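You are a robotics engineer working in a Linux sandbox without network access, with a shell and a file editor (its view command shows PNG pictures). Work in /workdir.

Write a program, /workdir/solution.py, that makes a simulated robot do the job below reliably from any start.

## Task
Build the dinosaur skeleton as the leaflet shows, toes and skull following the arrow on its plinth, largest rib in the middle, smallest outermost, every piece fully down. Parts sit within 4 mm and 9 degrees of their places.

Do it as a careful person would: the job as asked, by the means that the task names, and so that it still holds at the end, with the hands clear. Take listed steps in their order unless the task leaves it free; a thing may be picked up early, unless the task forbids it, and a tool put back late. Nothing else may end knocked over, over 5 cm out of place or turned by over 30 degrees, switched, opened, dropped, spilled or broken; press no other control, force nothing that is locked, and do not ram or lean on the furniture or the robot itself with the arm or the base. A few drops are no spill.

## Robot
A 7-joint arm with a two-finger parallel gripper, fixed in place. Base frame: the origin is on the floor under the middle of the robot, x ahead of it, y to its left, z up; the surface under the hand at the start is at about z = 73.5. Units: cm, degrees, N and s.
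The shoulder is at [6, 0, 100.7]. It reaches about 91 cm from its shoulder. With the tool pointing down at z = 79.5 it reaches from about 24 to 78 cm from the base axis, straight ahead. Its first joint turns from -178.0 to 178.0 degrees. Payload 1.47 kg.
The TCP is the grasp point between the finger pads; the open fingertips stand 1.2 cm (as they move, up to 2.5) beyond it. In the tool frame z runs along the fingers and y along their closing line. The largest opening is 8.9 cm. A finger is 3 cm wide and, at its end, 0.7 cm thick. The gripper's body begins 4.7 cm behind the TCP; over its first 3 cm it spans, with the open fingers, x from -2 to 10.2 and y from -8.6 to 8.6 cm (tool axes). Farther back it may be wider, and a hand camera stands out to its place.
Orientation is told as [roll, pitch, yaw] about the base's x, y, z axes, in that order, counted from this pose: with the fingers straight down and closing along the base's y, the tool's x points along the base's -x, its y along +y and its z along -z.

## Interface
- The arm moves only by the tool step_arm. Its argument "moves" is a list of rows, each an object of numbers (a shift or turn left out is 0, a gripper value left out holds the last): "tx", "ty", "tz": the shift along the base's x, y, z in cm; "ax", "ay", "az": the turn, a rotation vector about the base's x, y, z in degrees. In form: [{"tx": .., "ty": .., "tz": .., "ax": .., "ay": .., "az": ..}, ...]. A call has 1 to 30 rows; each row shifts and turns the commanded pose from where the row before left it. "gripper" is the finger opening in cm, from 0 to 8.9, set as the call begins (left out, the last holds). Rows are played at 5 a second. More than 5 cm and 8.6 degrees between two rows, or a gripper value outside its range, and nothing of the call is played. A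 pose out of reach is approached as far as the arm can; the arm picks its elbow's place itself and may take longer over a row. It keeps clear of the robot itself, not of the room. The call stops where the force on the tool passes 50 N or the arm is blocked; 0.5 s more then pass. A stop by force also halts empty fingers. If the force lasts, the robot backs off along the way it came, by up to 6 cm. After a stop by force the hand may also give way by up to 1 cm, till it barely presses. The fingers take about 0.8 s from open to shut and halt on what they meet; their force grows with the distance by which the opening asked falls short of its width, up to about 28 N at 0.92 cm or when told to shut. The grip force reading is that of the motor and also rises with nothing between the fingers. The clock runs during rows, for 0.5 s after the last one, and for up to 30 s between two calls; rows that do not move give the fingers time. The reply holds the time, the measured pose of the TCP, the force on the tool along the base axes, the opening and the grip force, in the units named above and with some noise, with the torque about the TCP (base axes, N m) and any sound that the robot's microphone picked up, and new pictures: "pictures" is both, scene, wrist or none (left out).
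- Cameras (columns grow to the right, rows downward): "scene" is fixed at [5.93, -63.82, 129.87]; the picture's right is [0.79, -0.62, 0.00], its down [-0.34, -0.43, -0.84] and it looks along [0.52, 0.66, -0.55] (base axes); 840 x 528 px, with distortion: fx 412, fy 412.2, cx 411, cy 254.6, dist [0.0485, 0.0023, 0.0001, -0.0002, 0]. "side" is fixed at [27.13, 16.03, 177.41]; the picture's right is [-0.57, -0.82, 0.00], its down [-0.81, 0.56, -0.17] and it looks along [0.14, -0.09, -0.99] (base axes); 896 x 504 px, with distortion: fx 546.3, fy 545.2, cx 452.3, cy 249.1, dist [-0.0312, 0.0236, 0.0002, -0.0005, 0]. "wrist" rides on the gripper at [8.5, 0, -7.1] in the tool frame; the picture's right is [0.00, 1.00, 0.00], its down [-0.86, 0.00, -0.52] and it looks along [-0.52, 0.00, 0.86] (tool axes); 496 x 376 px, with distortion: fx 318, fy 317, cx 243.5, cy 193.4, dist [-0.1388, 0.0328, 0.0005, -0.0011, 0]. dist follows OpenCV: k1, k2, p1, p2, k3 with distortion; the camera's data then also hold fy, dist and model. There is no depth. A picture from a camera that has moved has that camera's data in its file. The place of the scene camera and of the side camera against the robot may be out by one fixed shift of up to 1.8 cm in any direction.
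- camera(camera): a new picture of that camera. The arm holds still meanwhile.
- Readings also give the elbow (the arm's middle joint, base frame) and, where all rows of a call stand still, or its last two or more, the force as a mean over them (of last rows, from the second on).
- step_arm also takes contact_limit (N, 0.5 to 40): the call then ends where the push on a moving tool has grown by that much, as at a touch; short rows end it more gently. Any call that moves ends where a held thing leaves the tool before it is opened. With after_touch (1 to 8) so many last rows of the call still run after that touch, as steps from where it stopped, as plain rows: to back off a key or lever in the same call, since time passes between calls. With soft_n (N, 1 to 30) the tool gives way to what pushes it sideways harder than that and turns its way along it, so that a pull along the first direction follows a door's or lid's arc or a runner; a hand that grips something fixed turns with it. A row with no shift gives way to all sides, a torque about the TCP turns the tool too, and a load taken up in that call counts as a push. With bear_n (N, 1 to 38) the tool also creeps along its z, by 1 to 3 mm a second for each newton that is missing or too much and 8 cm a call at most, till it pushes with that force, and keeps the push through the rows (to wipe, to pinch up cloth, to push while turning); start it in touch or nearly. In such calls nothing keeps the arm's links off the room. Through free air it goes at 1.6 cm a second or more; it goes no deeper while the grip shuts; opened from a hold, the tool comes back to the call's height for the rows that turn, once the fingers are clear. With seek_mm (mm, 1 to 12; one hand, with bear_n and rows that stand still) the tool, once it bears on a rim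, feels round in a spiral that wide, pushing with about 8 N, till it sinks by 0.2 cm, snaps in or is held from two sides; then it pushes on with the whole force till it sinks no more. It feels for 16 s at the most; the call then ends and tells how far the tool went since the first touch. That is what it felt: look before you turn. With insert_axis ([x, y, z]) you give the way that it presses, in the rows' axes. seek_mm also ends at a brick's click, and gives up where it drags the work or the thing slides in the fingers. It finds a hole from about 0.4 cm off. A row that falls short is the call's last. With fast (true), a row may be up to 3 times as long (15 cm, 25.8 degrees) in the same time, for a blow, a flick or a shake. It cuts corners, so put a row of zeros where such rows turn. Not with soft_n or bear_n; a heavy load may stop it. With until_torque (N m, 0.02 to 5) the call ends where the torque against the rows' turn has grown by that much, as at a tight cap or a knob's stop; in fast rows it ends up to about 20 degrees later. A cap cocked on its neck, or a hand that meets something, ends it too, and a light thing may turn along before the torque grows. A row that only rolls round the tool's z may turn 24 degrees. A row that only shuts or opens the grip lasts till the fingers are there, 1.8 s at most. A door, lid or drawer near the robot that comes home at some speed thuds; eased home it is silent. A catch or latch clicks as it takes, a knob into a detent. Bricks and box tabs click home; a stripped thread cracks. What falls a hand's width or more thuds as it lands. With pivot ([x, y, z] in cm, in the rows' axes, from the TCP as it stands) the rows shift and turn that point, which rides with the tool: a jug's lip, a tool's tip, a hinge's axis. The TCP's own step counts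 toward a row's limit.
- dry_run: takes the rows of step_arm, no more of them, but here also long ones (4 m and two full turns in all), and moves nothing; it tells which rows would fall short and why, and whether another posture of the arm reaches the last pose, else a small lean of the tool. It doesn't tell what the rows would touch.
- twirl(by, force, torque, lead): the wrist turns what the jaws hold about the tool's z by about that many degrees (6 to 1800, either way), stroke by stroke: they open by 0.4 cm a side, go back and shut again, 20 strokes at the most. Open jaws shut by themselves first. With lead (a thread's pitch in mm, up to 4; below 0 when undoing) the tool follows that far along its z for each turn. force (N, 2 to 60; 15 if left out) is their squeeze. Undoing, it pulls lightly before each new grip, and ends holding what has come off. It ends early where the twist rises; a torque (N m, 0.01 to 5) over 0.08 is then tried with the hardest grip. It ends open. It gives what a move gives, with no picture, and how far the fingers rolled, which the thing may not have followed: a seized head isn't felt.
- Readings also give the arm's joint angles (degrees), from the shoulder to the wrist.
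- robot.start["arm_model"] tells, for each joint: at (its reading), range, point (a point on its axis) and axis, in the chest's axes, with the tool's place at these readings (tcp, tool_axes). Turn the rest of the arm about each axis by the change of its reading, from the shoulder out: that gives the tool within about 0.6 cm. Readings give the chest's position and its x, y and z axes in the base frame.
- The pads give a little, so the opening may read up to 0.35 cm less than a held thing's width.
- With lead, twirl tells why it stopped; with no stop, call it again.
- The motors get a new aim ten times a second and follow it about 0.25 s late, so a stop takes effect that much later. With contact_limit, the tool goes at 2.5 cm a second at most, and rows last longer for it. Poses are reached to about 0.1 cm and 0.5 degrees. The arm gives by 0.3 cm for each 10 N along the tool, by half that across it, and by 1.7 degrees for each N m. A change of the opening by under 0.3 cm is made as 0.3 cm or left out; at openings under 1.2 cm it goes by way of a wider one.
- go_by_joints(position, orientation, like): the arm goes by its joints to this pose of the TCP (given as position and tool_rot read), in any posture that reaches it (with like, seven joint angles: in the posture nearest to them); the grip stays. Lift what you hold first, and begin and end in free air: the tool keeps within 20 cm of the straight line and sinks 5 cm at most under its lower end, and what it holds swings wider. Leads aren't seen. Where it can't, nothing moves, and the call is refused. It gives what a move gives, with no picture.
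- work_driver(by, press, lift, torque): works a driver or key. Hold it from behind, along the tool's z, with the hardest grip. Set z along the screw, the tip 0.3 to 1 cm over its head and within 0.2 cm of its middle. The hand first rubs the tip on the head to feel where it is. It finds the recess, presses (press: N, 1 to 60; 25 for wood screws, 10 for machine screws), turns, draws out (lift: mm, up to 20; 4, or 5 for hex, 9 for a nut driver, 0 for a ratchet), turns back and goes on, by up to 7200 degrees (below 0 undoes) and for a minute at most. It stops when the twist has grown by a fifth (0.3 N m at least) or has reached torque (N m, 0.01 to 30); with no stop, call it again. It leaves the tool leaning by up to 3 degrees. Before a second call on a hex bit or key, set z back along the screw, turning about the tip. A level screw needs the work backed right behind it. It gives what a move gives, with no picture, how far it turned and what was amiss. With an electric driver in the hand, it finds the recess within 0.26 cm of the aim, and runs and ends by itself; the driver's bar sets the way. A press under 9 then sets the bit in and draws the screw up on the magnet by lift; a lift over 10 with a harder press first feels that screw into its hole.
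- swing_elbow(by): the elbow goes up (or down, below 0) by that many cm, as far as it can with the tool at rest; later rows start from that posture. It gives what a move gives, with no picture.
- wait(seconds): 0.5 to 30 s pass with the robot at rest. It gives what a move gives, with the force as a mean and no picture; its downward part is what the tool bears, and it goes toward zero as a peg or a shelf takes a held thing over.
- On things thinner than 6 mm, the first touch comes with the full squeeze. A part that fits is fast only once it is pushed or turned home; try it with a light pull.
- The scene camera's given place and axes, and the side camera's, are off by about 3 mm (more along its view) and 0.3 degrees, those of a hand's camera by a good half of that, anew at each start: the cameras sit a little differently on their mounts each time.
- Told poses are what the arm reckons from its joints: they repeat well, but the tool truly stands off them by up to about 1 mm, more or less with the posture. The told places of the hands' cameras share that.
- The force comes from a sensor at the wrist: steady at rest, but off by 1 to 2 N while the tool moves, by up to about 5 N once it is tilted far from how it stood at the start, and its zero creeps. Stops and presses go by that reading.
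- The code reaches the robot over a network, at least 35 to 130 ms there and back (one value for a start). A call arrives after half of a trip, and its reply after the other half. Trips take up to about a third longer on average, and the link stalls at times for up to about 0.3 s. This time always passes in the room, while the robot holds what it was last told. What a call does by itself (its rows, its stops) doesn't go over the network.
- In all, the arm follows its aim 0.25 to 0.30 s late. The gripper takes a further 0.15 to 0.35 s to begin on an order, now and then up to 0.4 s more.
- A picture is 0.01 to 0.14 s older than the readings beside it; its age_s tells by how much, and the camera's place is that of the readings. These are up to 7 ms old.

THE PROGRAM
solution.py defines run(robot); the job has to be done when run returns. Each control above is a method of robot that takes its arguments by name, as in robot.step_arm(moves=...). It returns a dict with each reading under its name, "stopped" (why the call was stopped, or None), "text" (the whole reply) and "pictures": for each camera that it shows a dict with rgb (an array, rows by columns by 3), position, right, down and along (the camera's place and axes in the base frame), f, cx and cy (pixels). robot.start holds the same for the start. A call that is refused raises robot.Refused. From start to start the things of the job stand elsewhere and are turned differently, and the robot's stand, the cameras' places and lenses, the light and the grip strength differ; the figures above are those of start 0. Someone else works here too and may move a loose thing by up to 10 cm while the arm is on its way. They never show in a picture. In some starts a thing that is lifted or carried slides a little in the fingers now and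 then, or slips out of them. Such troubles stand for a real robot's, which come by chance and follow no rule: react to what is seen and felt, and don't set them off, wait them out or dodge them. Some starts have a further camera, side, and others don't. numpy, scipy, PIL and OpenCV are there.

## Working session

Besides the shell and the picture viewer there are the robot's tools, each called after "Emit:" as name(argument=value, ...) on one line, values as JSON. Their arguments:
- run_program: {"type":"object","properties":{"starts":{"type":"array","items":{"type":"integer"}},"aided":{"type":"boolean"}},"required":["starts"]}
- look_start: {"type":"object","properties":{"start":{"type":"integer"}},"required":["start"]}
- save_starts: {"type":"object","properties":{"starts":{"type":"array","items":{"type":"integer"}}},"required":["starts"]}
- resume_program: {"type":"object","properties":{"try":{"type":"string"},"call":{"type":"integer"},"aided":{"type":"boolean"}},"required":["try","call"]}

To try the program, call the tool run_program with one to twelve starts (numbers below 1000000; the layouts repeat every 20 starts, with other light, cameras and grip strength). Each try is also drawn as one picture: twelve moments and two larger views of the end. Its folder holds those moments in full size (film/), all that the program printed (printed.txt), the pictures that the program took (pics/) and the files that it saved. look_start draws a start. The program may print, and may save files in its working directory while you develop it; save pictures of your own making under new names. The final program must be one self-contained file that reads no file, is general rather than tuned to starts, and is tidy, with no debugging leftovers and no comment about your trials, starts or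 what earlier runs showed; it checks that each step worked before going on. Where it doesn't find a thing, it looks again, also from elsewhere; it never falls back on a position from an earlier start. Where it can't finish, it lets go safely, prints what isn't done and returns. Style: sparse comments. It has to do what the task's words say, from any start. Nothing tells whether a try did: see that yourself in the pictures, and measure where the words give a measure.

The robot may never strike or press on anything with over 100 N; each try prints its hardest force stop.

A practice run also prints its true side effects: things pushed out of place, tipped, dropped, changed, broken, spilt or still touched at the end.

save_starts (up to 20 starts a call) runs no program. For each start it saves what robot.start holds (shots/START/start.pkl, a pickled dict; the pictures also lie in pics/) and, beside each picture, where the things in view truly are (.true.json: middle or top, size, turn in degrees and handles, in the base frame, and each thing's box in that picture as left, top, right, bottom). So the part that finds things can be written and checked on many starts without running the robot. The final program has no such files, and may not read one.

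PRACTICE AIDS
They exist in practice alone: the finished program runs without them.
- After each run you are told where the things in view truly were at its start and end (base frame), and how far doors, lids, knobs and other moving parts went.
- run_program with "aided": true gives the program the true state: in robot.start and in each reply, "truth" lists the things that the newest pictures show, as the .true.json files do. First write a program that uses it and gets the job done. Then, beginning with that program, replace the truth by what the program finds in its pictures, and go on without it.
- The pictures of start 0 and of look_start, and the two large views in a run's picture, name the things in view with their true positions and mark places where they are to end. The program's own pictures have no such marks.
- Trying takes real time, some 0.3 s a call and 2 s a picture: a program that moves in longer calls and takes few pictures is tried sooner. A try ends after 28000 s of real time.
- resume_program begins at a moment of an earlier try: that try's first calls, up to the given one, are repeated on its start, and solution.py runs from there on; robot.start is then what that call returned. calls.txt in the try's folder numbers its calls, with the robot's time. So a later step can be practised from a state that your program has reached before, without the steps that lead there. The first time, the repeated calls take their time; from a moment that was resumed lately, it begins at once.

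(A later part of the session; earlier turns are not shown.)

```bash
        usable = np.flatnonzero(ways.by_faces & (lean_of(ways.poses) < 32))
        cost, roll = np.full((len(piece.turns), len(ways.grips)), np.inf), np.zeros((len(piece.turns), len(ways.grips)))
        for k, turn in enumerate(piece.turns):
            hands = raised(piece.seat.pose @ turn @ ways.poses[usable], 0.6)
            clear = self.gaps(hands, ways.balls(usable), piece) > 0
            cost[k, usable] = np.where(clear, self.effort(hands) + lean_of(hands) / 60, np.inf)
            roll[k, usable] = self.arm.postures(hands)[0][:, 6]
        return cost, roll

    def way_out(self, hand, balls, *but):
        """The direction of the clearest straight way from this pose to free air, and what speaks against it."""
        ways = [UP, hand[:3, 2]] + [unit(pose(yaw=yaw_of(hand) + yaw)[:3, 0] + 0.2 * UP) for yaw in range(0, 360, 45)]
        shifts = [[way * min(s, 10) + UP * max(0, s - 10) for s in np.arange(0.8, 20, 0.6)] for way in ways]
        hands = np.tile(hand, (len(ways), len(shifts[0]), 1, 1))
        hands[..., :3, 3] += shifts
        if self.gaps(hands[0], balls, *but).min() > 0.1:
            return UP, 0.0
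        room = self.gaps(hands, balls, *but).reshape(len(ways), -1)
        cost = np.maximum(0, 0.1 - room).sum(1) * 2 + np.minimum(np.arange(len(ways)), 2) / 4
        return ways[cost.argmin()], cost.min()

    def lift_way(self, piece, hand, width):
        if lean_of(piece.pose) < 12 and (piece.base is not None or piece.within(3, 20)):
            return UP, 0.0
        return self.way_out(hand, np.r_[hand_balls(width), piece.balls(inv(hand) @ piece.pose)], piece, *self.racks)

    def choose(self, piece):
        """A grip, and either the way round to seat the piece or a pose on the table to put it in."""
        ways = self.handling(piece)
        seating, rolls = self.seating(piece)
        after = ways.costs(seating.min(0))[0]
        hands = piece.pose @ ways.poses
        some = np.flatnonzero((lean_of(hands) < 66) & np.isfinite(after))
        some = some[np.argsort((ways.faults + after)[some])][:None if piece.base is None else 12]
        room = self.gaps(hands[some], ways.balls(some), piece) if len(some) else np.zeros(0)
        some, room = some[room > -0.08], room[room > -0.08]
        if not len(some):
            raise Trouble('there is no room for the fingers')
        hands = self.arm.eased(hands[some], 3)
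        cost = (ways.faults + after)[some] + self.effort(hands) + (lean_of(hands) / 70) ** 4 + 4 * np.maximum(0, 0.07 - room)
        best = (np.inf, None)
        for k in np.argsort(cost)[:40]:
            if cost[k] < best[0]:
                width = ways.widths[some[k]]
                total = cost[k] + self.way_out(hands[k], hand_balls(width + PLAY))[1] + self.lift_way(piece, hands[k], width)[1]
                best = min(best, (total, k))
        if best[1] is None:
            raise Trouble('it is out of reach')
        index = some[best[1]]
        grip = ways.grips[index]
        dbg('  choose', len(some), best[0], 'after', after[index], 'grip', p6(grip.pose), grip.width, grip.fault, 'lean', lean_of(hands[best[1]]))
        if seating[:, index].min() > after[index]:
            return grip, None, self.parking(piece, grip)
        roll = self.arm.postures(hands[best[1]])[0][0, 6]
        return grip, piece.turns[np.argmin(seating[:, index] + abs(rolls[:, index] - roll) / 400)], None

    def parking(self, piece, grip):
        """A rest on the free table that can be reached with this grip and left with a better one."""
        ways = self.handling(piece)
        after, resting = ways.costs(self.seating(piece)[0].min(0))
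        index = next(k for k, other in enumerate(ways.grips) if other is grip)
        rest = np.where(ways.suits[index], resting, np.inf).argmin()
        onward = np.where(ways.suits[:, rest], ways.faults + after, np.inf)

        points = self.plan.points
        x, y, _ = np.moveaxis(apply(inv(self.outward), points), -1, 0)
        free = (self.plan.colours == TABLE) & (x > -14) & (x < 35) & (abs(y) < 60) & (self.room(points + UP, 1, piece) > 0.6)
        space = cv2.distanceTransform(np.uint8(free), cv2.DIST_L2, 5)
        places = np.array([pose(*point[:2], self.table, yaw) for point in points[::3, ::3][space[::3, ::3] > 3.5]
                           for yaw in range(0, 360, 30)]).reshape(-1, 4, 4) @ ways.rests[rest]
        spare = sample(space, apply(places, piece.shape.rim)[..., :2] + Plan.HALF).min(1)
        cost = np.where(spare > 1.5, 3 / np.clip(spare, 1, 9), np.inf) + norm(places[:, :3, 3] - piece.middle, axis=1) / 100
        cost += self.effort(places @ grip.pose) + abs(wrap(yaw_of(places @ grip.pose) - yaw_of(piece.pose @ grip.pose))) / 600
        order = np.argsort(cost)[:300]
        places, cost = places[order], cost[order]

        def hindrance(k):
            hands, balls = places @ ways.poses[k], hand_balls(ways.widths[k] + 1.5)
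            room = np.min([self.gaps(raised(hands, height), balls, piece) for height in (1.2, 6)], 0)
            return np.where(room > 1.1, self.effort(hands), np.inf)

        cost += hindrance(index) + np.min([onward[k] + np.minimum(hindrance(k), 5) for k in np.argsort(onward)[:4]], 0)
        cost[self.gaps(raised(places, 2.2), piece.balls(pose()), piece) < 2] = np.inf
        if np.isinf(cost.min(initial=np.inf)):
            raise Trouble('there is no free place on the table')
        dbg('  parking', rest, p6(ways.rests[rest])[3:], p6(places[cost.argmin()]), cost.min() - onward.min())
        return places[cost.argmin()]


E
cat > src/g_job.py <<'E'
# ---------------------------------------------------------------- the job

class Builder(Planner):

    def take(self, piece, grip):
        """Closes the fingers on the piece; returns the way to draw it out."""
        arm = self.arm
        goal = piece.pose @ grip.pose
        opening = grip.width + max([PLAY] + [play for play in (1.1, 1.5)
                                             if self.gaps(goal, hand_balls(grip.width + play), piece)[0] > 0.05])
        way = self.way_out(goal, hand_balls(opening))[0]
        clear = apply(piece.pose, piece.shape.rim)[:, 2].max() + 1 - goal[2, 3] + lean_of(goal) / 30 if way is UP else 10
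        arm.grip(opening)
        self.travel(pose(*way * max(clear + 0.8, (self.table + 11 - goal[2, 3]) * (way is UP))) @ goal)
        if piece.base is not None and not self.track(piece.base, [self.look()]):
            raise Trouble('its rack was moved')
        goal = arm.eased(piece.pose @ grip.pose, 3)[0]
        arm.follow([pose(*way * clear) @ goal])
        near = pose(*way * (0 if grip.by_faces else 0.8)) @ goal
        if arm.follow([near], stride=0.5, contact_limit=4) and arm.feel(near[:3, 3] - arm.hand[:3, 3]) > 0.3:
            self.back_off(way, clear)
            raise Trouble('the fingers met something')
        arm.settle(near, UP, 0.1)
        if not grip.by_faces:
            short = arm.feel(-1.1 * way)
            dbg('  felt', short)
            if short > 0.65:
                self.back_off(way, clear)
                raise Trouble('the fingers met something')
        arm.grip(0)
        dbg('  gripped', arm.opening, p6(inv(goal) @ arm.hand), way)
        if not 0.7 * grip.width < arm.opening < grip.width + 0.35:
            arm.grip(opening)
            self.back_off(way, clear)
            raise Trouble('the fingers missed it')
        if piece.base is not None:
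            fit([self.look()], piece.base, self.things, [0.02, 0.02, 0, 0, 0, 0.1], (4, 3),
                riders=[other for other in self.pieces if other.base is piece.base])
        way = self.lift_way(piece, arm.hand, grip.width)[0]
        off = inv(piece.pose @ grip.pose) @ arm.hand
        piece.base, piece.local = arm, inv(grip.pose @ pose(off[0, 3], 0, off[2, 3], pitch=np.degrees(off[0, 2])))
        arm.holding = True
        return line(arm.hand, pose(*way * (2.2 if way is UP else 10)) @ arm.hand, 0.7, 8)

    def back_off(self, way, distance):
        self.arm.follow([pose(*way * distance) @ self.arm.hand], stride=1)

    def release(self, piece, play):
        arm = self.arm
        top = apply(piece.pose, piece.shape.rim)[:, 2].max()
        piece.lose()
        arm.holding = False
        arm.grip(min(arm.opening + play, WIDE))
        self.back_off(UP, np.clip(top + 1.5 - arm.hand[2, 3] + lean_of(arm.hand) / 30, 2, 6))

    def put_down(self, piece, place, lead=()):
        arm = self.arm
        goal = place @ inv(piece.local)
        self.travel(raised(goal, 2.6), lead)
        arm.settle(raised(goal, 2.6), UP, 0.3)
        floor = min(self.gaps(goal, hand_balls(round(arm.opening, 1)))[0] + 0.3, 1.5)
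        short = arm.feel(-(2.6 + floor) * UP, 2.5)
        dbg('  put down', short - floor, p6(inv(place) @ piece.pose))
        self.release(piece, 1.4)

    def hover(self, hand):
        """A pose near this one from which the held piece and its joint are both seen clear of other pieces."""
        piece, level = self.held, pose(*hand[:3, 3], yaw_of(hand))
        hands = self.lifted([level @ pose(x, y) @ inv(level) @ hand for x in (0, -3, 3, 5) for y in (0, -2, 2, -4, 4)])
        corners = apply(piece.local, piece.shape.rings.mean(0)) - CAMERA
        tip = corners[np.argmax(corners[:, 0] / corners[:, 2])]
        sight = np.concatenate([CAMERA + np.outer(np.arange(1, 2.5, 0.03), tip - slide * UP) for slide in (-1, 0, 1, 3)])
        room = np.min([prism.distance(apply(inv(T) @ hands, sight)).min(1)
                       for prism, T in self.solids() if prism.colour == WOOD], 0)
        cost = norm(hands[:, :3, 3] - hand[:3, 3], axis=1) / 20 - np.minimum(room, 0.8) + self.effort(hands) / 10
        if len(piece.supports) == 1:
            balls = np.r_[piece.balls(piece.local), [(-1.3, y, 0.3, 0.7) for y in (-self.arm.opening, self.arm.opening)]]
            rays = unit(apply(inv(hands), self.joint(piece, piece.supports[0]) @ piece.supports[0].aim[:3, :3].T
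                              + piece.supports[0].aim[:3, 3]) - CAMERA)
            cost -= np.minimum((norm(np.cross(balls[:, :3] - CAMERA, rays), axis=2) - balls[:, 3]).min(1), 0.6)
            cost += rays[:, 0, 0] > 0.5
        elif not piece.supports:
            cost[::5] += 0.2
        return hands[cost.argmin()]

    @staticmethod
    def joint(piece, support):
        """The point of the support, in its own frame, on which the piece sits."""
        rim = support.shape.rim
        return rim[piece.shape.distance(apply(inv(piece.seat.pose) @ support.aim, rim)).argmin()]

    def slide_in_hand(self, view):
        """Measures, from where the held piece ends in the picture, how far it has slid down."""
        piece = self.held
        before, slides = piece.pose, np.arange(3.5, -0.6, -0.05)
        corners = view.project(apply(before, piece.shape.rings.mean(0)) - slides[:, None, None] * UP)
        tips = corners[np.arange(len(slides)), corners[..., 1].argmin(1)]
        seen, behind = (sample(image, tips, HIDDEN, cv2.INTER_NEAREST)
                        for image in (view.colours(self.table_hue), view.draw(self.solids())))
        votes = np.where(behind < WOOD, (seen == WOOD) - 0.5, 0) - 0.01 * np.sign(slides)
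        slide = slides[np.cumsum(votes).argmin()]
        piece.put(raised(before, -slide), self.arm)
        score = fit([view], piece, self.things, [0, 0.05, 0.3, 0, 0, 0], (4, 3))
        dbg('  in hand', slide, score, p6(inv(before) @ piece.pose)[:3])

    def true_seat(self, piece, turn, view):
        """The piece's place, allowing for how the pieces that bear it stand in their joints."""
        seat, points, shifts = piece.seat.pose @ turn, [], []
        for support in piece.supports:
            support.put(support.aim, self.plinth)
            sway = 0.1 if support.supports else 0.01
            score = fit([view], support, self.things, [0.03, sway, 0, 1.5, 0, 0.3], (8, 4, 3))
            if score < 0.6:
                support.put(support.aim, self.plinth)
            joint = self.joint(piece, support)
            points.append(apply(support.aim, joint)[0])
            shifts.append(apply(support.pose, joint)[0] - points[-1])
            dbg('  support', score, shifts[-1] @ self.plinth.pose[:3, :3])
        if not points:
            return seat
        span = points[-1] - points[0]
        twist = np.degrees(np.cross(span, shifts[-1] - shifts[0])[2] / max(span @ span, 1))
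        return nudged(seat, [*np.mean(shifts, 0)[:2], 0, 0, 0, twist])

    def lower_into(self, piece, seat, offsets):
        """Lowers the held piece into its joint, trying a little aside where it lands on the rim."""
        arm, depth = self.arm, piece.seat.depth
        goal = seat @ inv(piece.local)
        # Pushing on the tail or the neck would lever the backbone out, so those pieces drop the last bit.
        heights = np.arange(0.45 if piece.overhangs else -0.3, 1, 0.05)
        end = heights[np.argmax(self.gaps([raised(goal, h) for h in heights], hand_balls(2 * piece.shape.half)) > 0.03)]
        entry, lowest = raised(goal, depth + 0.8), piece.local[:3, 3] * (not piece.supports)
        arm.follow(self.route(arm.hand, raised(goal, depth + 2.5)))
        if arm.follow([entry], stride=0.4, contact_limit=3) and arm.feel(entry[:3, 3] - arm.hand[:3, 3]):
            return False
        for x, y in offsets:
            arm.settle(pose(*seat[:3, :3] @ [x, y, 0]) @ entry, lowest)
            short = arm.feel((goal[2, 3] + end - arm.hand[2, 3]) * UP)
            dbg('  down', end, p6(inv(seat) @ piece.pose), bool(short))
            if short < 0.15 or end + short < 0.5:
                return True
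            entry = raised(goal, end + short + 0.5)
            self.back_off(UP, 0.5)
            if end + short > depth + 0.45 or piece.overhangs:
                break
        return False

    def insert(self, piece, turn, lead):
        for offsets in ([(0, 0), (0.18, 0), (-0.18, 0)], [(0, 0), (0, 0.18), (0, -0.18), (0.36, 0), (-0.36, 0)]):
            for _ in range(3):
                self.travel(self.hover(raised(piece.seat.pose @ turn @ inv(piece.local), piece.seat.depth + 2.5)), lead)
                view, lead = self.look(), ()
                if self.track(self.plinth, [view]):
                    break
            else:
                return False
            self.slide_in_hand(view)
            if self.lower_into(piece, self.true_seat(piece, turn, view), offsets):
                self.release(piece, 0.8)
                piece.put(piece.seat.pose @ turn, self.plinth)
                return True
            lead = line(self.arm.hand, raised(self.arm.hand, 2.5), 0.7, 8)
        return False

    def judge(self, piece, views):
        """Measures a piece on the model and notes whether it is fully down."""
        aim, tried = piece.aim, []
        for height in (0, 1):
            piece.put(raised(aim, height), self.plinth)
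            tried.append((fit(views, piece, self.things, [0.1, 0.1, 0.5, 2, 2, 2], (8, 4, 3)) - height / 20, piece.pose))
            if tried[0][0] > 0.9:
                break
        score, T = max(tried, key=lambda t: t[0])
        piece.put(T, self.plinth)
        piece.done = score > 0.7 and piece.within(0.33, 7 if piece.name != 'backbone' else 2.5)
        dbg('  inspect', score, np.r_[(piece.middle - apply(aim, piece.shape.middle)[0]) @ aim[:3, :3], p6(inv(aim) @ T)[3:]], piece.name, piece.done)
        if score <= 0.7:
            piece.put(aim, self.plinth)

    def inspect(self, piece, count=2):
        marks = apply(piece.aim, piece.shape.rim[::len(piece.shape.rim) // 8])
        for _ in range(3):
            views = self.look_round(marks, 17 + np.ptp(piece.shape.rim[:, 0]) / 3, count, piece)
            if self.track(self.plinth, views):
                break
        self.judge(piece, views)

    def press(self, piece):
        """Presses a piece that stands proud with the shut fingertips, over its joints and no lower than its place."""
        arm, rim = self.arm, piece.shape.rim
        for x in {'backbone': (-7, 7), 'cross bar': (-3.4, 3.4)}.get(piece.name, (0,)):
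            top = piece.aim @ pose(x, 0, rim[abs(rim[:, 0] - x) < 0.7, 2].max())
            hands = np.array([top @ pose(yaw=yaw) for yaw in (-90, 90)])
            cost = np.where(self.gaps(raised(hands, 0.3), hand_balls(0), piece) > 0.1, self.effort(hands), np.inf)
            if np.isfinite(cost.min()):
                arm.grip(0)
                self.travel(raised(hands[cost.argmin()], 3))
                short = arm.feel(-3 * UP, 3 if piece.overhangs else 5)
                dbg('  pressed', piece.name, short)
                self.back_off(UP, 3)

    def move(self, piece):
        """Takes the piece and brings it to its seat, or to a rest from which that will be easier."""
        grip, turn, place = self.choose(piece)
        if piece.base is None:
            self.handling(piece).distrust(grip)
        lead = self.take(piece, grip)
        if turn is None:
            self.put_down(piece, place, lead)
        elif self.insert(piece, turn, lead):
            self.inspect(piece)
        else:
            self.back_off(UP, 3)
            piece.put(raised(piece.pose, -1), self.arm)
            self.put_down(piece, self.parking(piece, grip))

    def mend(self, piece):
        """Has a closer look at a piece that did not seem fully down, and presses it if it is not."""
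        self.inspect(piece, 3)
        for support in piece.supports if not piece.done else ():
            self.mend(support)
        if not piece.done:
            self.press(piece)
            self.inspect(piece, 3)

    def let_go(self):
        """Lowers whatever is held till it touches, and opens the fingers."""
        piece = self.held
        if piece and self.arm.holding:
            try:
                self.arm.feel((self.table - self.arm.hand[2, 3]) * UP)
                self.release(piece, 1)
            except Trouble:
                pass
        if self.held:
            piece.lose()
            self.back_off(UP, 3)

    def fit_piece(self, piece):
        for _ in range(12):
            try:
                if piece.base is self.plinth:
                    self.mend(piece)
                    if piece.done or any(piece in other.supports and other.base is self.plinth for other in self.pieces):
                        return
                    piece.lose()
                if not piece.known:
                    self.find(piece)
                    if piece.within(0.3, 7):
                        piece.put(piece.pose, self.plinth)
                        piece.done = True
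                        return
                self.move(piece)
                if piece.done:
                    return
            except (Trouble, self.arm.robot.Refused) as trouble:
                dbg('TROUBLE', piece.name, trouble)
                if not piece.known:
                    return
                if piece.base is None or (piece.base in self.racks and 'fingers' in str(trouble)):
                    piece.lose()
                self.let_go()

    def review(self):
        """Looks at the whole model from all round and measures every piece on it."""
        placed = [piece for piece in self.pieces if piece.base is self.plinth]
        for _ in range(3):
            self.travel(self.lifted([raised(self.arm.hand, 5)])[0])
            self.arm.grip(WIDE)
            views = self.look_round(apply(self.plinth.pose, [0, 0, 10]), 28, 5, *self.things)
            if self.track(self.plinth, views):
                break
        for piece in placed:
            self.judge(piece, views)

    def build(self):
        self.survey()
        self.calibrate()
        for _ in range(3):
            for piece in self.pieces:
                if not piece.done and all(support.done for support in piece.supports):
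                    dbg('=====', piece.name)
                    self.fit_piece(piece)
            dbg('===== review')
            self.review()
            if all(piece.done for piece in self.pieces):
                return


def run(robot):
    builder = Builder(robot)
    try:
        builder.build()
    except (Trouble, robot.Refused) as trouble:
        print('Stopped:', trouble)
    builder.let_go()
    builder.back_off(UP, max(1, builder.table + 30 - builder.arm.hand[2, 3]))
    missing = [piece.name for piece in builder.pieces if not piece.done]
    print('Not in place: ' + ', '.join(missing) if missing else 'The skeleton is complete.')
E
python3 - <<'E'
p='/workdir/dev/hook.py'; s=open(p).read()
s=s.replace("""            s.log.append((name, k, r)); _state""","""            b = _state.get('b')
            if b is not None:
                r = dict(r, snap=(b.mount.copy(), b.table, b.table_hue, [(t.base.name if t.base in b.things else t.base and 'arm', None if t.local is None else t.local.copy(), getattr(t, 'done', 0), getattr(t, 'last_seen', None)) for t in b.things]))
            s.log.append((name, k, r)); _state""")
s=s.replace("""            try: r = f(**k)
""","""            try: r = _state['inject'](f, name, k) if 'inject' in _state else f(**k)
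""")
s=s.replace("_state = {'n': 0, 't': 0, 'f': None, 'truth': None}","""_state = {'n': 0, 't': 0, 'f': None, 'truth': None}
_init = Cell.__init__
def _init2(s, robot): _init(s, robot); _state['b'] = s
Cell.__init__ = _init2""")
s=s.replace("        if _state['f']: _pickle","        if _state['f'] and _state.get('b'): _pickle.dump(_state['b'].plan and _state['b'].plan.__dict__, open('plan.pkl', 'wb'))\n        if _state['f']: _pickle")
open(p,'w').write(s)
open('/workdir/dev/r.py','a').write('''
def restore(p,i,L=None):
    """the Builder as it stood when call i was made, with call i's reply as the arm's state"""
    L=L or rec(p); b=Builder(Replay(L,0)); m,b.table,b.table_hue,ts=L[i][2]['snap']; b.mount[:]=m; b.arm.state=L[i][2]
    by={t.name:t for t in b.stands}; by['arm']=b.arm; by[None]=None
    for t,(base,local,done,last) in zip(b.things,ts): t.base,t.local,t.done,t.last_seen=by[base],local,done,last
    b.plan=Plan.__new__(Plan); b.plan.__dict__=pickle.load(open(rdir(p)+'/plan.pkl','rb')) or {}
    return b,L
def outline(im,v,shape,T,k=1,c=(0,255,255)):
    for r in apply(T,shape.rings): cv2.polylines(im,[fixed_point((v.project(r)+.5)*k-.5)],True,c,1,cv2.LINE_AA,3)
''')
E
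cat > /tmp/t.py <<'E'
exec(open('/workdir/dev/r.py').read())
K=pickle.load(open('/workdir/dev/flat.pkl','rb'))
n=217; ids,mount,table,hue,poses=K[n]; L=rec('_start%d'%n)
b=Builder(Replay(L,0)); b.mount[:]=mount; b.table=table; b.table_hue=hue
print(b.arm.limits[3])
for t,T in zip(b.things[:4],poses): t.put(T)
b.plan=Plan([vw(L,i,b.mount) for i in range(13) if L[i][1].get('pictures')],hue,table)
for p in b.pieces:
    t0=time.time(); h=b.handling(p); t1=time.time()
    after,resting=h.costs(b.seating(p)[0].min(0))
    print(p.name,len(h.grips),h.by_faces.sum(),'t %.1f'%(t1-t0),[(int(p6(r)[4]) if abs(r[2,1])<.5 else 'F',int(lean_of(r)),round(float(v),1)) for r,v in zip(h.rests,resting)])
    t1=time.time(); b.choose(p); t2=time.time()
    p.put(pose(52,38,table,20)@h.rests[0])
    try: b.choose(p)
    except Trouble as e: print(e)
    print('   %.1f %.1f'%(t2-t1,time.time()-t2))
    p.put(p.seat.pose,b.plinth)
E
python3 /tmp/t.py
```

```text
[ 23. 181.]
thin leg 2208 770 t 0.6 [('F', 89, 4.6), ('F', 89, 4.6), (85, 94, 4.0), (0, 180, 6.6), (-88, 88, 4.1), (0, 0, 1.5)]
  choose 12 0.02 after 0.02 grip [  0.    0.    4.6 180.    0.    0. ] 0.5 0.0 lean 0.0
  choose 465 3.75 after 1.5 grip [  0.021  -0.922   3.453 -75.489  43.08   20.754] 1.3 2.08 lean 45.0
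  parking 5 [0. 0. 0.] [ 55.075  33.957  73.509 -30.      0.      0.   ] 0.68
   0.0 0.6
thin leg 2208 770 t 0.0 [('F', 89, 4.6), ('F', 89, 4.6), (85, 94, 4.0), (0, 180, 6.6), (-88, 88, 4.1), (0, 0, 1.5)]
  choose 12 0.02 after 0.02 grip [  0.    0.    4.6 180.    0.    0. ] 0.5 0.0 lean 0.0
  choose 460 3.75 after 1.5 grip [  0.021  -0.922   3.453 -75.489  43.08   20.754] 1.3 2.08 lean 45.0
  parking 5 [0. 0. 0.] [ 52.075  36.957  73.509 -30.      0.      0.   ] 0.71
   0.1 0.6
thick leg 2348 796 t 0.5 [('F', 89, 4.5), ('F', 89, 4.5), (88, 91, 4.0), (0, 180, 6.6), (-83, 83, 4.0), (0, 0, 1.5)]
  choose 12 0.1 after 0.1 grip [  0.    0.    4.6 180.    0.    0. ] 0.5 0.0 lean 0.0
  choose 501 3.36 after 1.5 grip [  0.562  -0.869   6.725 -63.435  37.761  39.232] 3.5 1.69 lean 45.0
  parking 5 [0. 0. 0.] [ 58.     28.016  73.509 -90.      0.      0.   ] 0.77
   0.1 0.6
thick leg 2348 796 t 0.0 [('F', 89, 4.5), ('F', 89, 4.5), (88, 91, 4.0), (0, 180, 6.6), (-83, 83, 4.0), (0, 0, 1.5)]
  choose 12 0.12 after 0.0 grip [0.  0.  4.6 0.  0.  0. ] 0.5 0.0 lean 0.0
  choose 489 3.36 after 1.5 grip [  0.562  -0.869   6.725 -63.435  37.761  39.232] 3.5 1.69 lean 45.0
  parking 5 [0. 0. 0.] [ 58.     28.016  73.509 -90.      0.      0.   ] 0.77
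   0.1 0.7
cross bar 2148 796 t 0.5 [('F', 89, 6.9), ('F', 89, 6.9), (85, 85, 4.0), (0, 180, 6.5), (-85, 85, 4.0), (0, 0, 1.5)]
  choose 8 0.0 after 0.0 grip [  0.     0.     1.05 180.     0.     0.  ] 0.5 0.0 lean 0.0
  choose 101 8.13 after 6.9 grip [  1.07   -0.379   1.55  158.      0.    -90.   ] 2.1 1.22 lean 22.0
  parking 0 [  0.   0. -90.] [ 41.329  61.003  73.759  90.      0.    -90.   ] 0.91
   0.2 0.7
cross bar 2148 796 t 0.0 [('F', 89, 6.9), ('F', 89, 6.9), (85, 85, 4.0), (0, 180, 6.5), (-85, 85, 4.0), (0, 0, 1.5)]
  choose 7 0.0 after 0.0 grip [  0.     0.     1.05 180.     0.     0.  ] 0.5 0.0 lean 0.0
  choose 101 8.13 after 6.9 grip [  1.07   -0.379   1.55  158.      0.    -90.   ] 2.1 1.22 lean 22.0
  parking 0 [  0.   0. -90.] [ 41.329  61.003  73.759  90.      0.    -90.   ] 0.91
   0.1 0.6
backbone 5432 1566 t 1.8 [('F', 89, 5.7), ('F', 89, 5.7), (-19, 160, 10.9), (4, 4, 1.5)]
  choose 12 0.05 after 0.05 grip [  0.8   0.   -3.6 180.    0.    0. ] 0.5 0.0 lean 0.0
  choose 60 44.76 after 5.66 grip [  0.85   0.18  -1.1  180.     0.   -90.  ] 2.2 1.16 lean 0.0
  parking 0 [  0.   0. -90.] [ 39.171  60.259  73.759  90.      0.    -90.   ] 6.6
   0.1 3.4
large rib 1404 844 t 0.5 [('F', 89, 4.7), ('F', 89, 4.7), (50, 129, 8.1), (0, 180, 10.5), (-50, 129, 8.1), (0, 0, 1.5)]
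  choose 12 0.0 after 0.0 grip [  0.    0.    6.2 180.    0.    0. ] 0.5 0.0 lean 0.0
  choose 64 5.9 after 4.69 grip [  -1.177    0.33     6.382 -180.      15.     -90.   ] 4.4 1.21 lean 0.0
  parking 0 [  0.   0. -90.] [ 60.509  23.655  73.759  30.      0.    -90.   ] 0.93
   0.1 0.6
medium rib 1890 734 t 0.5 [('F', 89, 4.4), ('F', 89, 4.4), (57, 122, 7.7), (0, 180, 7.4), (-57, 122, 7.7), (0, 0, 1.5)]
  choose 12 0.0 after 0.0 grip [  0.    0.    5.1 180.    0.    0. ] 0.5 0.0 lean 0.0
  choose 252 4.75 after 1.5 grip [  0.288  -0.922   5.624 104.511 -43.08  -20.754] 1.6 2.81 lean 45.0
  parking 5 [0. 0. 0.] [58.    28.    73.509 30.     0.     0.   ] 0.71
   0.1 0.6
medium rib 1890 734 t 0.0 [('F', 89, 4.4), ('F', 89, 4.4), (57, 122, 7.7), (0, 180, 7.4), (-57, 122, 7.7), (0, 0, 1.5)]
  choose 12 0.0 after 0.0 grip [  0.    0.    5.1 180.    0.    0. ] 0.5 0.0 lean 0.0
  choose 252 4.75 after 1.5 grip [  0.288  -0.922   5.624 104.511 -43.08  -20.754] 1.6 2.81 lean 45.0
  parking 5 [0. 0. 0.] [58.    28.    73.509 30.     0.     0.   ] 0.71
   0.1 0.8
small rib 2062 630 t 0.5 [('F', 89, 4.7), ('F', 89, 4.7), (65, 114, 7.7), (0, 180, 7.6), (-65, 114, 7.7), (0, 0, 1.5)]
  choose 12 0.0 after 0.0 grip [  0.   0.   4. 180.   0.   0.] 0.5 0.0 lean 0.0
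  choose 385 4.16 after 1.5 grip [ -0.022  -0.798   2.287 104.511 -43.08  -20.754] 4.5 2.21 lean 45.0
  parking 5 [0. 0. 0.] [58.    25.    73.509 60.     0.     0.   ] 0.8
   0.1 0.8
small rib 2062 630 t 0.0 [('F', 89, 4.7), ('F', 89, 4.7), (65, 114, 7.7), (0, 180, 7.6), (-65, 114, 7.7), (0, 0, 1.5)]
  choose 12 0.0 after 0.0 grip [  0.   0.   4. 180.   0.   0.] 0.5 0.0 lean 0.0
  choose 385 4.16 after 1.5 grip [ -0.022  -0.798   2.287 104.511 -43.08  -20.754] 4.5 2.21 lean 45.0
  parking 5 [0. 0. 0.] [58.    25.    73.509 60.     0.     0.   ] 0.8
   0.1 0.7
tail bone 1710 422 t 0.3 [('F', 89, 5.3), ('F', 89, 5.3), (75, 75, 3.1), (61, 118, 5.7), (0, 180, 8.1), (-61, 118, 5.7), (-75, 75, 3.1), (0, 0, 2.1)]
  choose 12 0.6 after 0.2 grip [  0.      0.      1.743 180.     12.      0.   ] 0.5 0.4 lean 12.0
  choose 316 5.02 after 2.1 grip [  0.258  -0.922   2.123 -75.489  43.08   20.754] 1.4 2.75 lean 45.0
  parking 7 [0. 0. 0.] [ 39.998  64.003  73.509 -60.      0.      0.   ] 0.79
   0.1 0.7
tail bone 1710 422 t 0.0 [('F', 89, 4.7), ('F', 89, 4.7), (75, 75, 3.1), (61, 118, 5.7), (0, 180, 7.7), (-61, 118, 5.7), (-75, 75, 3.1), (0, 0, 1.5)]
  choose 12 0.0 after 0.0 grip [  0.    0.    1.4 180.    0.    0. ] 0.5 0.0 lean 0.0
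  choose 314 4.42 after 1.5 grip [  0.258  -0.922   2.123 -75.489  43.08   20.754] 1.4 2.75 lean 45.0
  parking 7 [0. 0. 0.] [ 39.998  61.003  73.509 -60.      0.      0.   ] 0.83
   0.1 0.7
skull 2324 560 t 0.4 [('F', 89, 5.8), ('F', 89, 5.8), (0, 0, 2.5), (26, 153, 7.9), (-58, 121, 5.4), (-80, 80, 2.9)]
  choose 12 0.01 after 0.01 grip [ 0.6  0.  -0.5  0.   0.   0. ] 1.5 0.0 lean 4.0
  choose 355 6.98 after 5.83 grip [  0.05   0.43   1.3  180.     0.   -90.  ] 2.6 1.15 lean 0.0
  parking 0 [  0.   0. -90.] [ 59.311  27.818  74.259 120.      0.    -90.   ] 0.74
   0.1 0.6
```

```bash
cd /workdir && ls . src dev runs | head -100 && wc -l src/*.py && cat src/a_geom.py src/b_kit.py
```

```text
.:
dev
pics
runs
shots
solution.py
src
start0

dev:
aid1.py
build.py
c.py
cal1.py
dims.py
ev1.py
f1.py
fit011.pkl
flat.pkl
hook.py
m1.py
m2.py
m3.py
m4.py
o.py
off.npy
p.py
r.py
s.sh
slides.py
sum1.py
t_collect.py
t_drop.py
t_flat.py
tab.py
tab2.py
u.py
v1.py
v2.py
w.py
xlib.py

runs:
002_start1
003_start0
004_start0
005_start0
006_start11
007_start11
008_start0
008_start1
008_start2
009_start0
009_start2
009_start20
009_start22
009_start40
010_start11
011_start100
011_start101
011_start104
011_start105
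011_start107
011_start109
011_start112
011_start113
011_start117
011_start119
012_start1
013_start1
014_start1
015_start200
015_start201
015_start202
015_start203
015_start204
015_start205
015_start206
015_start207
015_start208
015_start209
015_start210
015_start211
016_start212
016_start213
016_start214
016_start215
016_start216
016_start217

src:
a_geom.py
b_kit.py
c_vision.py
c_wsearch.py
d_arm.py
d_grips.py
e_cell.py
f_plan.py
   79 src/a_geom.py
  233 src/b_kit.py
  210 src/c_vision.py
   85 src/c_wsearch.py
  151 src/d_arm.py
   96 src/d_grips.py
  250 src/e_cell.py
  106 src/f_plan.py
  299 src/g_job.py
 1509 total
"""Builds the slot-together dinosaur skeleton on its plinth.

Lengths are in cm, angles in degrees, poses are 4 x 4 matrices. Every thing is modelled as
flat prisms, which are fitted to the wrist camera's pictures and used to plan clear paths.
"""
from collections import namedtuple
from functools import cache

import cv2
import numpy as np
from numpy.linalg import inv, norm
from scipy.spatial.transform import Rotation


class Trouble(Exception):
    """A step could not be done."""


# ---------------------------------------------------------------- geometry

def pose(x=0.0, y=0.0, z=0.0, yaw=0.0, pitch=0.0, roll=0.0):
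    T = np.eye(4)
    T[:3, 3] = x, y, z
    if yaw or pitch or roll:
        T[:3, :3] = Rotation.from_euler('xyz', [roll, pitch, yaw], degrees=True).as_matrix()
    return T


def raised(T, height):
    return pose(z=height) @ T


def apply(T, points):
    return np.asarray(points, float) @ np.swapaxes(T[..., :3, :3], -1, -2) + T[..., None, :3, 3]


def yaw_of(T):
    """The turn about the vertical that is left when the lean is taken out."""
    return np.degrees(np.arctan2(T[..., 1, 0] - T[..., 0, 1], T[..., 0, 0] + T[..., 1, 1]))


def lean_of(T):
    return np.degrees(np.arccos(np.clip(T[..., 2, 2], -1, 1)))


def wrap(angle):
    return (angle + 180) % 360 - 180


def nudged(T, step):
    """T shifted by step[:3] and turned about its own origin by step[3:], in the base's axes."""
    step = np.asarray(step, float)
    out = np.broadcast_to(T, step.shape[:-1] + (4, 4)).copy()
    out[..., :3, :3] = Rotation.from_rotvec(step[..., 3:], degrees=True).as_matrix() @ T[..., :3, :3]
    out[..., :3, 3] += step[..., :3]
    return out


def step_between(A, B):
    turn = Rotation.from_matrix(B[:3, :3] @ A[:3, :3].T).as_rotvec(degrees=True)
    return np.r_[B[:3, 3] - A[:3, 3], turn]


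def apart(A, B):
    step = step_between(A, B)
    return norm(step[:3]), norm(step[3:])


def line(A, B, stride, turn):
    """Poses from just after A up to B, at most stride and turn apart."""
    step = step_between(A, B)
    n = max(1, int(np.ceil(max(norm(step[:3]) / stride, norm(step[3:]) / turn))))
    return list(nudged(A, np.outer(np.arange(1, n + 1) / n, step)))


def unit(v):
    return v / np.maximum(norm(v, axis=-1, keepdims=True), 1e-9)


# ---------------------------------------------------------------- the kit

TABLE, MAT, GREEN, PAPER, WOOD, OTHER, HIDDEN = range(7)


def spread(length):
    count = round(length / 0.35)
    return (np.arange(count) + 0.5) / max(count, 1)


class Prism:
    """An outline in the x-z plane, with a thickness along y."""
    CELL, RIM = 0.05, 2.0

    def __init__(self, outline, thickness=0.5, colour=WOOD):
        outline = np.array(outline, float)
        if cv2.contourArea(outline.astype(np.float32), True) < 0:
            outline = outline[::-1]
        self.outline, self.half, self.colour = outline, thickness / 2, colour
        self.low, self.high = outline.min(0) - self.RIM, outline.max(0) + self.RIM
        inside = np.zeros(np.ceil((self.high - self.low) / self.CELL).astype(int)[::-1] + 1, np.uint8)
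        cv2.fillPoly(inside, [np.round((outline - self.low) / self.CELL).astype(np.int32)], 1)
        self.field = self.CELL * (cv2.distanceTransform(1 - inside, cv2.DIST_L2, 5) + inside
                                  - cv2.distanceTransform(inside, cv2.DIST_L2, 5))
        self.middle = np.insert(np.argwhere(inside).mean(0)[::-1] * self.CELL + self.low, 1, 0)

        across = np.array([0.0, 1, 0])
        corners = np.insert(outline, 1, 0, axis=1)
        sides = np.roll(corners, -1, 0) - corners
        outward = unit(np.cross(across, sides))
        rim, edges = [], []
        for corner, side, out, before in zip(corners, sides, outward, np.roll(outward, 1, 0)):
            for t in spread(norm(side)):
                rim.append((corner + t * side, out))
                edges += [(rim[-1][0] + s * self.half * across, unit(side), out, s * across) for s in (-1, 1)]
            if before @ side < 0:
                edges += [(corner + (t - 0.5) * thickness * across, across, out, before)
                          for t in spread(thickness + 0.4)]
        self.rings = np.array([corners + s * self.half * across for s in (-1, 1)])
        self.rim, self.rim_normals = np.swapaxes(rim, 0, 1)
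        self.edges = np.swapaxes(edges, 0, 1)

    def distance(self, points):
        flat = points[..., ::2]
        near = np.clip(flat, self.low, self.high)
        cell = ((near - self.low) / self.CELL + 0.5).astype(int)
        a = self.field[cell[..., 1], cell[..., 0]] + norm(flat - near, axis=-1)
        b = abs(points[..., 1]) - self.half
        return np.hypot(np.maximum(a, 0), np.maximum(b, 0)) + np.minimum(np.maximum(a, b), 0)


def mirrored(half):
    return half + [(-x, z) for x, z in half[::-1]]


def notch(x, mouth, floor):
    """A slot, as met when going anticlockwise round an outline."""
    w = 0.28 if mouth > floor else -0.28
    return [(x + w, mouth), (x + w, floor), (x - w, floor), (x - w, mouth)]


def block(length, width, bottom, top, colour=WOOD):
    return Prism(mirrored([(length / 2, bottom), (length / 2, top)]), width, colour)


def leg(front, back):
    return Prism(front + notch(0, 9, 8) + back + mirrored([(-0.79, 1.2), (-0.79, 0.15), (-0.64, 0)]))


def rib(w, length):
    half = [(0.28, 0), (0.28, -1), (0.72, -1), (w / 2, -0.4), (w - 1, -1), (w - 0.7, -2.15), (w - 0.7, -length),
            (w - 0.2, -length), (w, -2.15), (w - 0.3, -0.6), (0.62 * w, 0.8), (0.7, 1.4), (0.7, 3.2)]
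    return Prism(np.add(mirrored(half), (0, length)))


SHAPES = {
    'thin leg': leg([(1.7, 1.2), (1.4, 1.8), (0.6, 2.2), (0.4, 4.4), (0.2, 5.4), (1.2, 7.2), (1.1, 9)],
                    [(-1.1, 9), (-1.3, 7.4), (-1.0, 5.6), (-1.2, 5.0), (-0.7, 4.2), (-1.1, 1.2)]),
    'thick leg': leg([(2.1, 1.2), (1.7, 1.9), (0.4, 2.4), (0.2, 4.0), (1.5, 5.8), (1.9, 7.6), (1.3, 9)],
                     [(-1.3, 9), (-2.0, 7.8), (-1.2, 6.2), (-0.4, 5.4), (-1.2, 4.0), (-1.2, 1.2)]),
    'cross bar': Prism(mirrored([(1.4, 0.5), (2.2, 0)] + notch(3.4, 0, 1)
                                + [(4.6, 0), (4.7, 1.4), (4.2, 2.2), (1.6, 2.6), (0.28, 2.6), (0.28, 1.6)])),
    'backbone': Prism([(-5.2, -2.2), (5.2, -2.2), (6, -3.4)] + notch(7, -3.4, -2.4)
                      + [(8, -3.4), (10.8, -1.4), (13, 1.8), (14.5, 6), (14.1, 6), (14.1, 7.4), (12.9, 7.4),
                         (12.9, 6), (12.5, 6), (11.8, 3.4), (10.4, 1.2), (8.2, 0)]
                      + [point for x in (4.6, 2.3, 0, -2.3, -4.6) for point in notch(x, 0, -1)]
                      + [(-6, 0), (-9.2, -1.1)] + notch(-10, -1.1, -2) + [(-10.8, -1.1), (-12, -2.3)]
                      + notch(-12.8, -2.3, -3.2) + [(-13.6, -2.3), (-17.5, -4.8), (-17.2, -5.2), (-13.6, -4.3),
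                                                    (-11.8, -4.2), (-9.2, -3.2), (-8, -3.4)]
                      + notch(-7, -3.4, -2.4) + [(-6, -3.4)]),
    'large rib': rib(4.1, 5.6),
    'medium rib': rib(3.4, 4.5),
    'small rib': rib(2.7, 3.4),
    'tail bone': Prism(mirrored([(0.28, 0.9), (0.28, 0), (1.3, 0), (1.3, 0.7), (1.7, 1.6), (0.7, 2.1), (0.6, 3.6)])),
    'skull': Prism([(-1.3, 0), (3.25, 0), (3.7, 0.4), (3.5, 1.2), (1.9, 1.55), (0.7, 2.6), (-0.7, 2.5), (-1.5, 1.2)], 1.5),
}


class Thing:
    """A rigid thing made of prisms; it goes along with whatever it rests on."""

    def __init__(self, name, solids):
        self.name, self.solids = name, solids
        self.base, self.local = None, None

    @property
    def pose(self):
        return self.local if self.base is None else self.base.pose @ self.local

    @property
    def known(self):
        return self.local is not None and (self.base is None or self.base.known)

    def put(self, T, base=None):
        self.base, self.local = base, T if base is None else inv(base.pose) @ T

    def placed_solids(self):
        T = self.pose
        return [(prism, T @ local) for prism, local in self.solids]


class Seat:
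    """Where a piece sits when fully down, and how deep the joint is."""

    def __init__(self, base, local, depth):
        self.base, self.local, self.depth = base, local, depth

    @property
    def pose(self):
        return self.base.pose @ self.local


class Piece(Thing):
    def __init__(self, name, socket, seat, hold):
        super().__init__(name, [(SHAPES[name], pose())])
        self.shape, self.socket, self.seat = SHAPES[name], socket, seat
        self.base, self.local = socket.base, socket.local
        self.hold, self.supports = pose(hold[0], 0, hold[1]), []
        self.overhangs = name in ('tail bone', 'skull')
        self.done, self.last_seen = False, None
        self.turns = [pose(), pose(yaw=180)] if name.split()[-1] in ('bar', 'rib', 'bone') else [pose()]

    @property
    def middle(self):
        return apply(self.pose, self.shape.middle)[0]

    @property
    def aim(self):
        return min((self.seat.pose @ turn for turn in self.turns), key=lambda T: apart(T, self.pose)[1])

    def within(self, distance, turn):
        """Whether it is that near its place on the model."""
        shift = self.middle - apply(self.aim, self.shape.middle)[0]
        return norm(shift) < distance and apart(self.aim, self.pose)[1] < turn

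    def lose(self):
        self.last_seen = self.pose if self.known else self.last_seen
        self.put(None)

    def balls(self, T):
        return np.c_[apply(T, self.shape.rim - 0.25 * self.shape.rim_normals), np.full(len(self.shape.rim), 0.25)]


def make_kit():
    """The plinth, the two racks, the leaflet, and the pieces in the leaflet's order."""
    plinth = Thing('plinth', [(block(21, 13, 0.22, 2, GREEN), pose()), (block(10, 1.8, 1.98, 2, PAPER), pose(y=5.3))])
    legs = Thing('leg rack', [(block(30, 16, 0.3, 0.7, MAT), pose())])
    ribs = Thing('rib rack', [(block(30, 19, 0.3, 0.7, MAT), pose())])
    leaflet = Thing('leaflet', [(Prism([(-4.5, 0), (12, 0), (11, 27)], 44, OTHER), pose())])
    post = Prism(mirrored([(1.5, -5.8), (1.5, -1.4), (0.28, -1.4), (0.28, -2.4)]))
    pieces = []
    # name, rack, place there, socket length and depth, place on the plinth, joint depth, fingertips on the piece
    for name, rack, start, (length, depth), end, joint, hold in [
        ('thin leg', legs, (-10.5, -4, 0.8, 90), (2.25, 1.2), (7, 3.4, 0.8), 1.2, (0, 4.6)),
        ('thin leg', legs, (-3.5, -4, 0.8, 90), (2.25, 1.2), (7, -3.4, 0.8), 1.2, (0, 4.6)),
        ('thick leg', legs, (3.5, -4, 0.8, 90), (2.25, 1.2), (-7, 3.4, 0.8), 1.2, (0, 4.6)),
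        ('thick leg', legs, (10.5, -4, 0.8, 90), (2.25, 1.2), (-7, -3.4, 0.8), 1.2, (0, 4.6)),
        ('cross bar', ribs, (9.8, 7, 0.8), (9.85, 0.8), (7, 0, 7.8, 90), 2, (0, 1.05)),
        ('cross bar', ribs, (9.8, 0, 0.8), (9.85, 0.8), (-7, 0, 7.8, 90), 2, (0, 1.05)),
        ('backbone', legs, (1.3, 4.5, 6.6), (0, 2), (0, 0, 11.8), 2, (0.8, -3.6)),
        ('large rib', ribs, (0, 0, 0.8), (8.7, 0.6), (0, 0, 5.2, 90), 2, (0, 6.2)),
        ('medium rib', ribs, (0, 7, 0.8), (7.3, 0.6), (2.3, 0, 6.3, 90), 2, (0, 5.1)),
        ('medium rib', ribs, (-10, -7, 0.8), (7.3, 0.6), (-2.3, 0, 6.3, 90), 2, (0, 5.1)),
        ('small rib', ribs, (-10, 7, 0.8), (5.8, 1.2), (4.6, 0, 7.4, 90), 2, (0, 4.0)),
        ('small rib', ribs, (-10, 0, 0.8), (5.8, 1.2), (-4.6, 0, 7.4, 90), 2, (0, 4.0)),
        ('tail bone', ribs, (-2.5, -7, 0.8), (3.3, 0.8), (-12.8, 0, 7.7, 90), 1.8, (0, 1.4)),
        ('tail bone', ribs, (4, -7, 0.8), (3.3, 0.8), (-10, 0, 8.9, 90), 1.8, (0, 1.4)),
        ('skull', ribs, (11, -7.5, 2.23, 90, 4), (0, 1.4), (13.5, 0, 17.8), 1.4, (0.6, -0.5)),
    ]:
        if name == 'backbone':
            rack.solids += [(post, pose(*start) @ pose(x, yaw=90)) for x in (-7, 7)]
        elif name == 'skull':
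            rack.solids.append((block(1.2, 0.5, -1.43, depth), pose(*start[:4])))
        else:
            rack.solids.append((block(length, 1.16, 0, depth), pose(*start)))
        pieces.append(Piece(name, Seat(rack, pose(*start), depth), Seat(plinth, pose(*end), joint), hold))
    for piece, supports in zip(pieces[4:], [pieces[0:2], pieces[2:4], pieces[4:6]] + 8 * [pieces[6:7]]):
        piece.supports = supports
    return plinth, [legs, ribs], leaflet, pieces


def finger_rise(opening):
    return np.interp(opening, [2, 4, 6, 7.5, 8.9], [0, 0.1, 0.4, 0.75, 1.25])


def finger_boxes(opening):
    """Lowest and highest corners, in the hand frame, of boxes round the fingers and their links."""
    y, z = opening / 2, finger_rise(opening)
    outer = min(y + 5, 8.6)
    one = np.array([[(-1.6, y, z), (1.6, y + 0.7, z + 1.5)],
                    [(-1.6, y, z + 1.0), (1.6, y + 1.3, z + 4.2)],
                    [(-1.6, y, z + 3.6), (1.6, y + 1.9, z + 5.6)],
                    [(-1.5, y + 0.8, z + 4.7), (1.5, y + 3.2, z + 7.2)],
                    [(-1.5, outer - 3, z + 6), (1.5, outer, z + 9.5)]])
    return np.concatenate([one, np.sort(one * [1, -1, 1], axis=1)])


PALM_BOXES = np.array([[(-2.9, -5.3, 7), (2.9, 5.3, 13)], [(-4, -5.3, 9), (4, 5.3, 26)],
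                       [(2.4, -1.8, 10.2), (6, 1.8, 14.8)], [(-10.8, -2.3, 8.6), (-6.6, 2.3, 13)],
                       [(-9, -2, 11.5), (-3, 2, 17)], [(-11, -11, 19), (11, 11, 41)]])


@cache
def hand_balls(opening):
    """Centres and radii of balls that fill the fingers, the palm, the camera and the wrist."""
    balls = []
    for low, high in np.concatenate([finger_boxes(opening), PALM_BOXES]):
        r = (high - low).min() / 2
        axes = [np.linspace(a + r, b - r, 1 + int(np.ceil((b - a - 2.01 * r) / (1.2 * r)))) for a, b in zip(low, high)]
        balls.append(np.stack(np.meshgrid(*axes, [r]), -1).reshape(-1, 4))
    return np.concatenate(balls)
```

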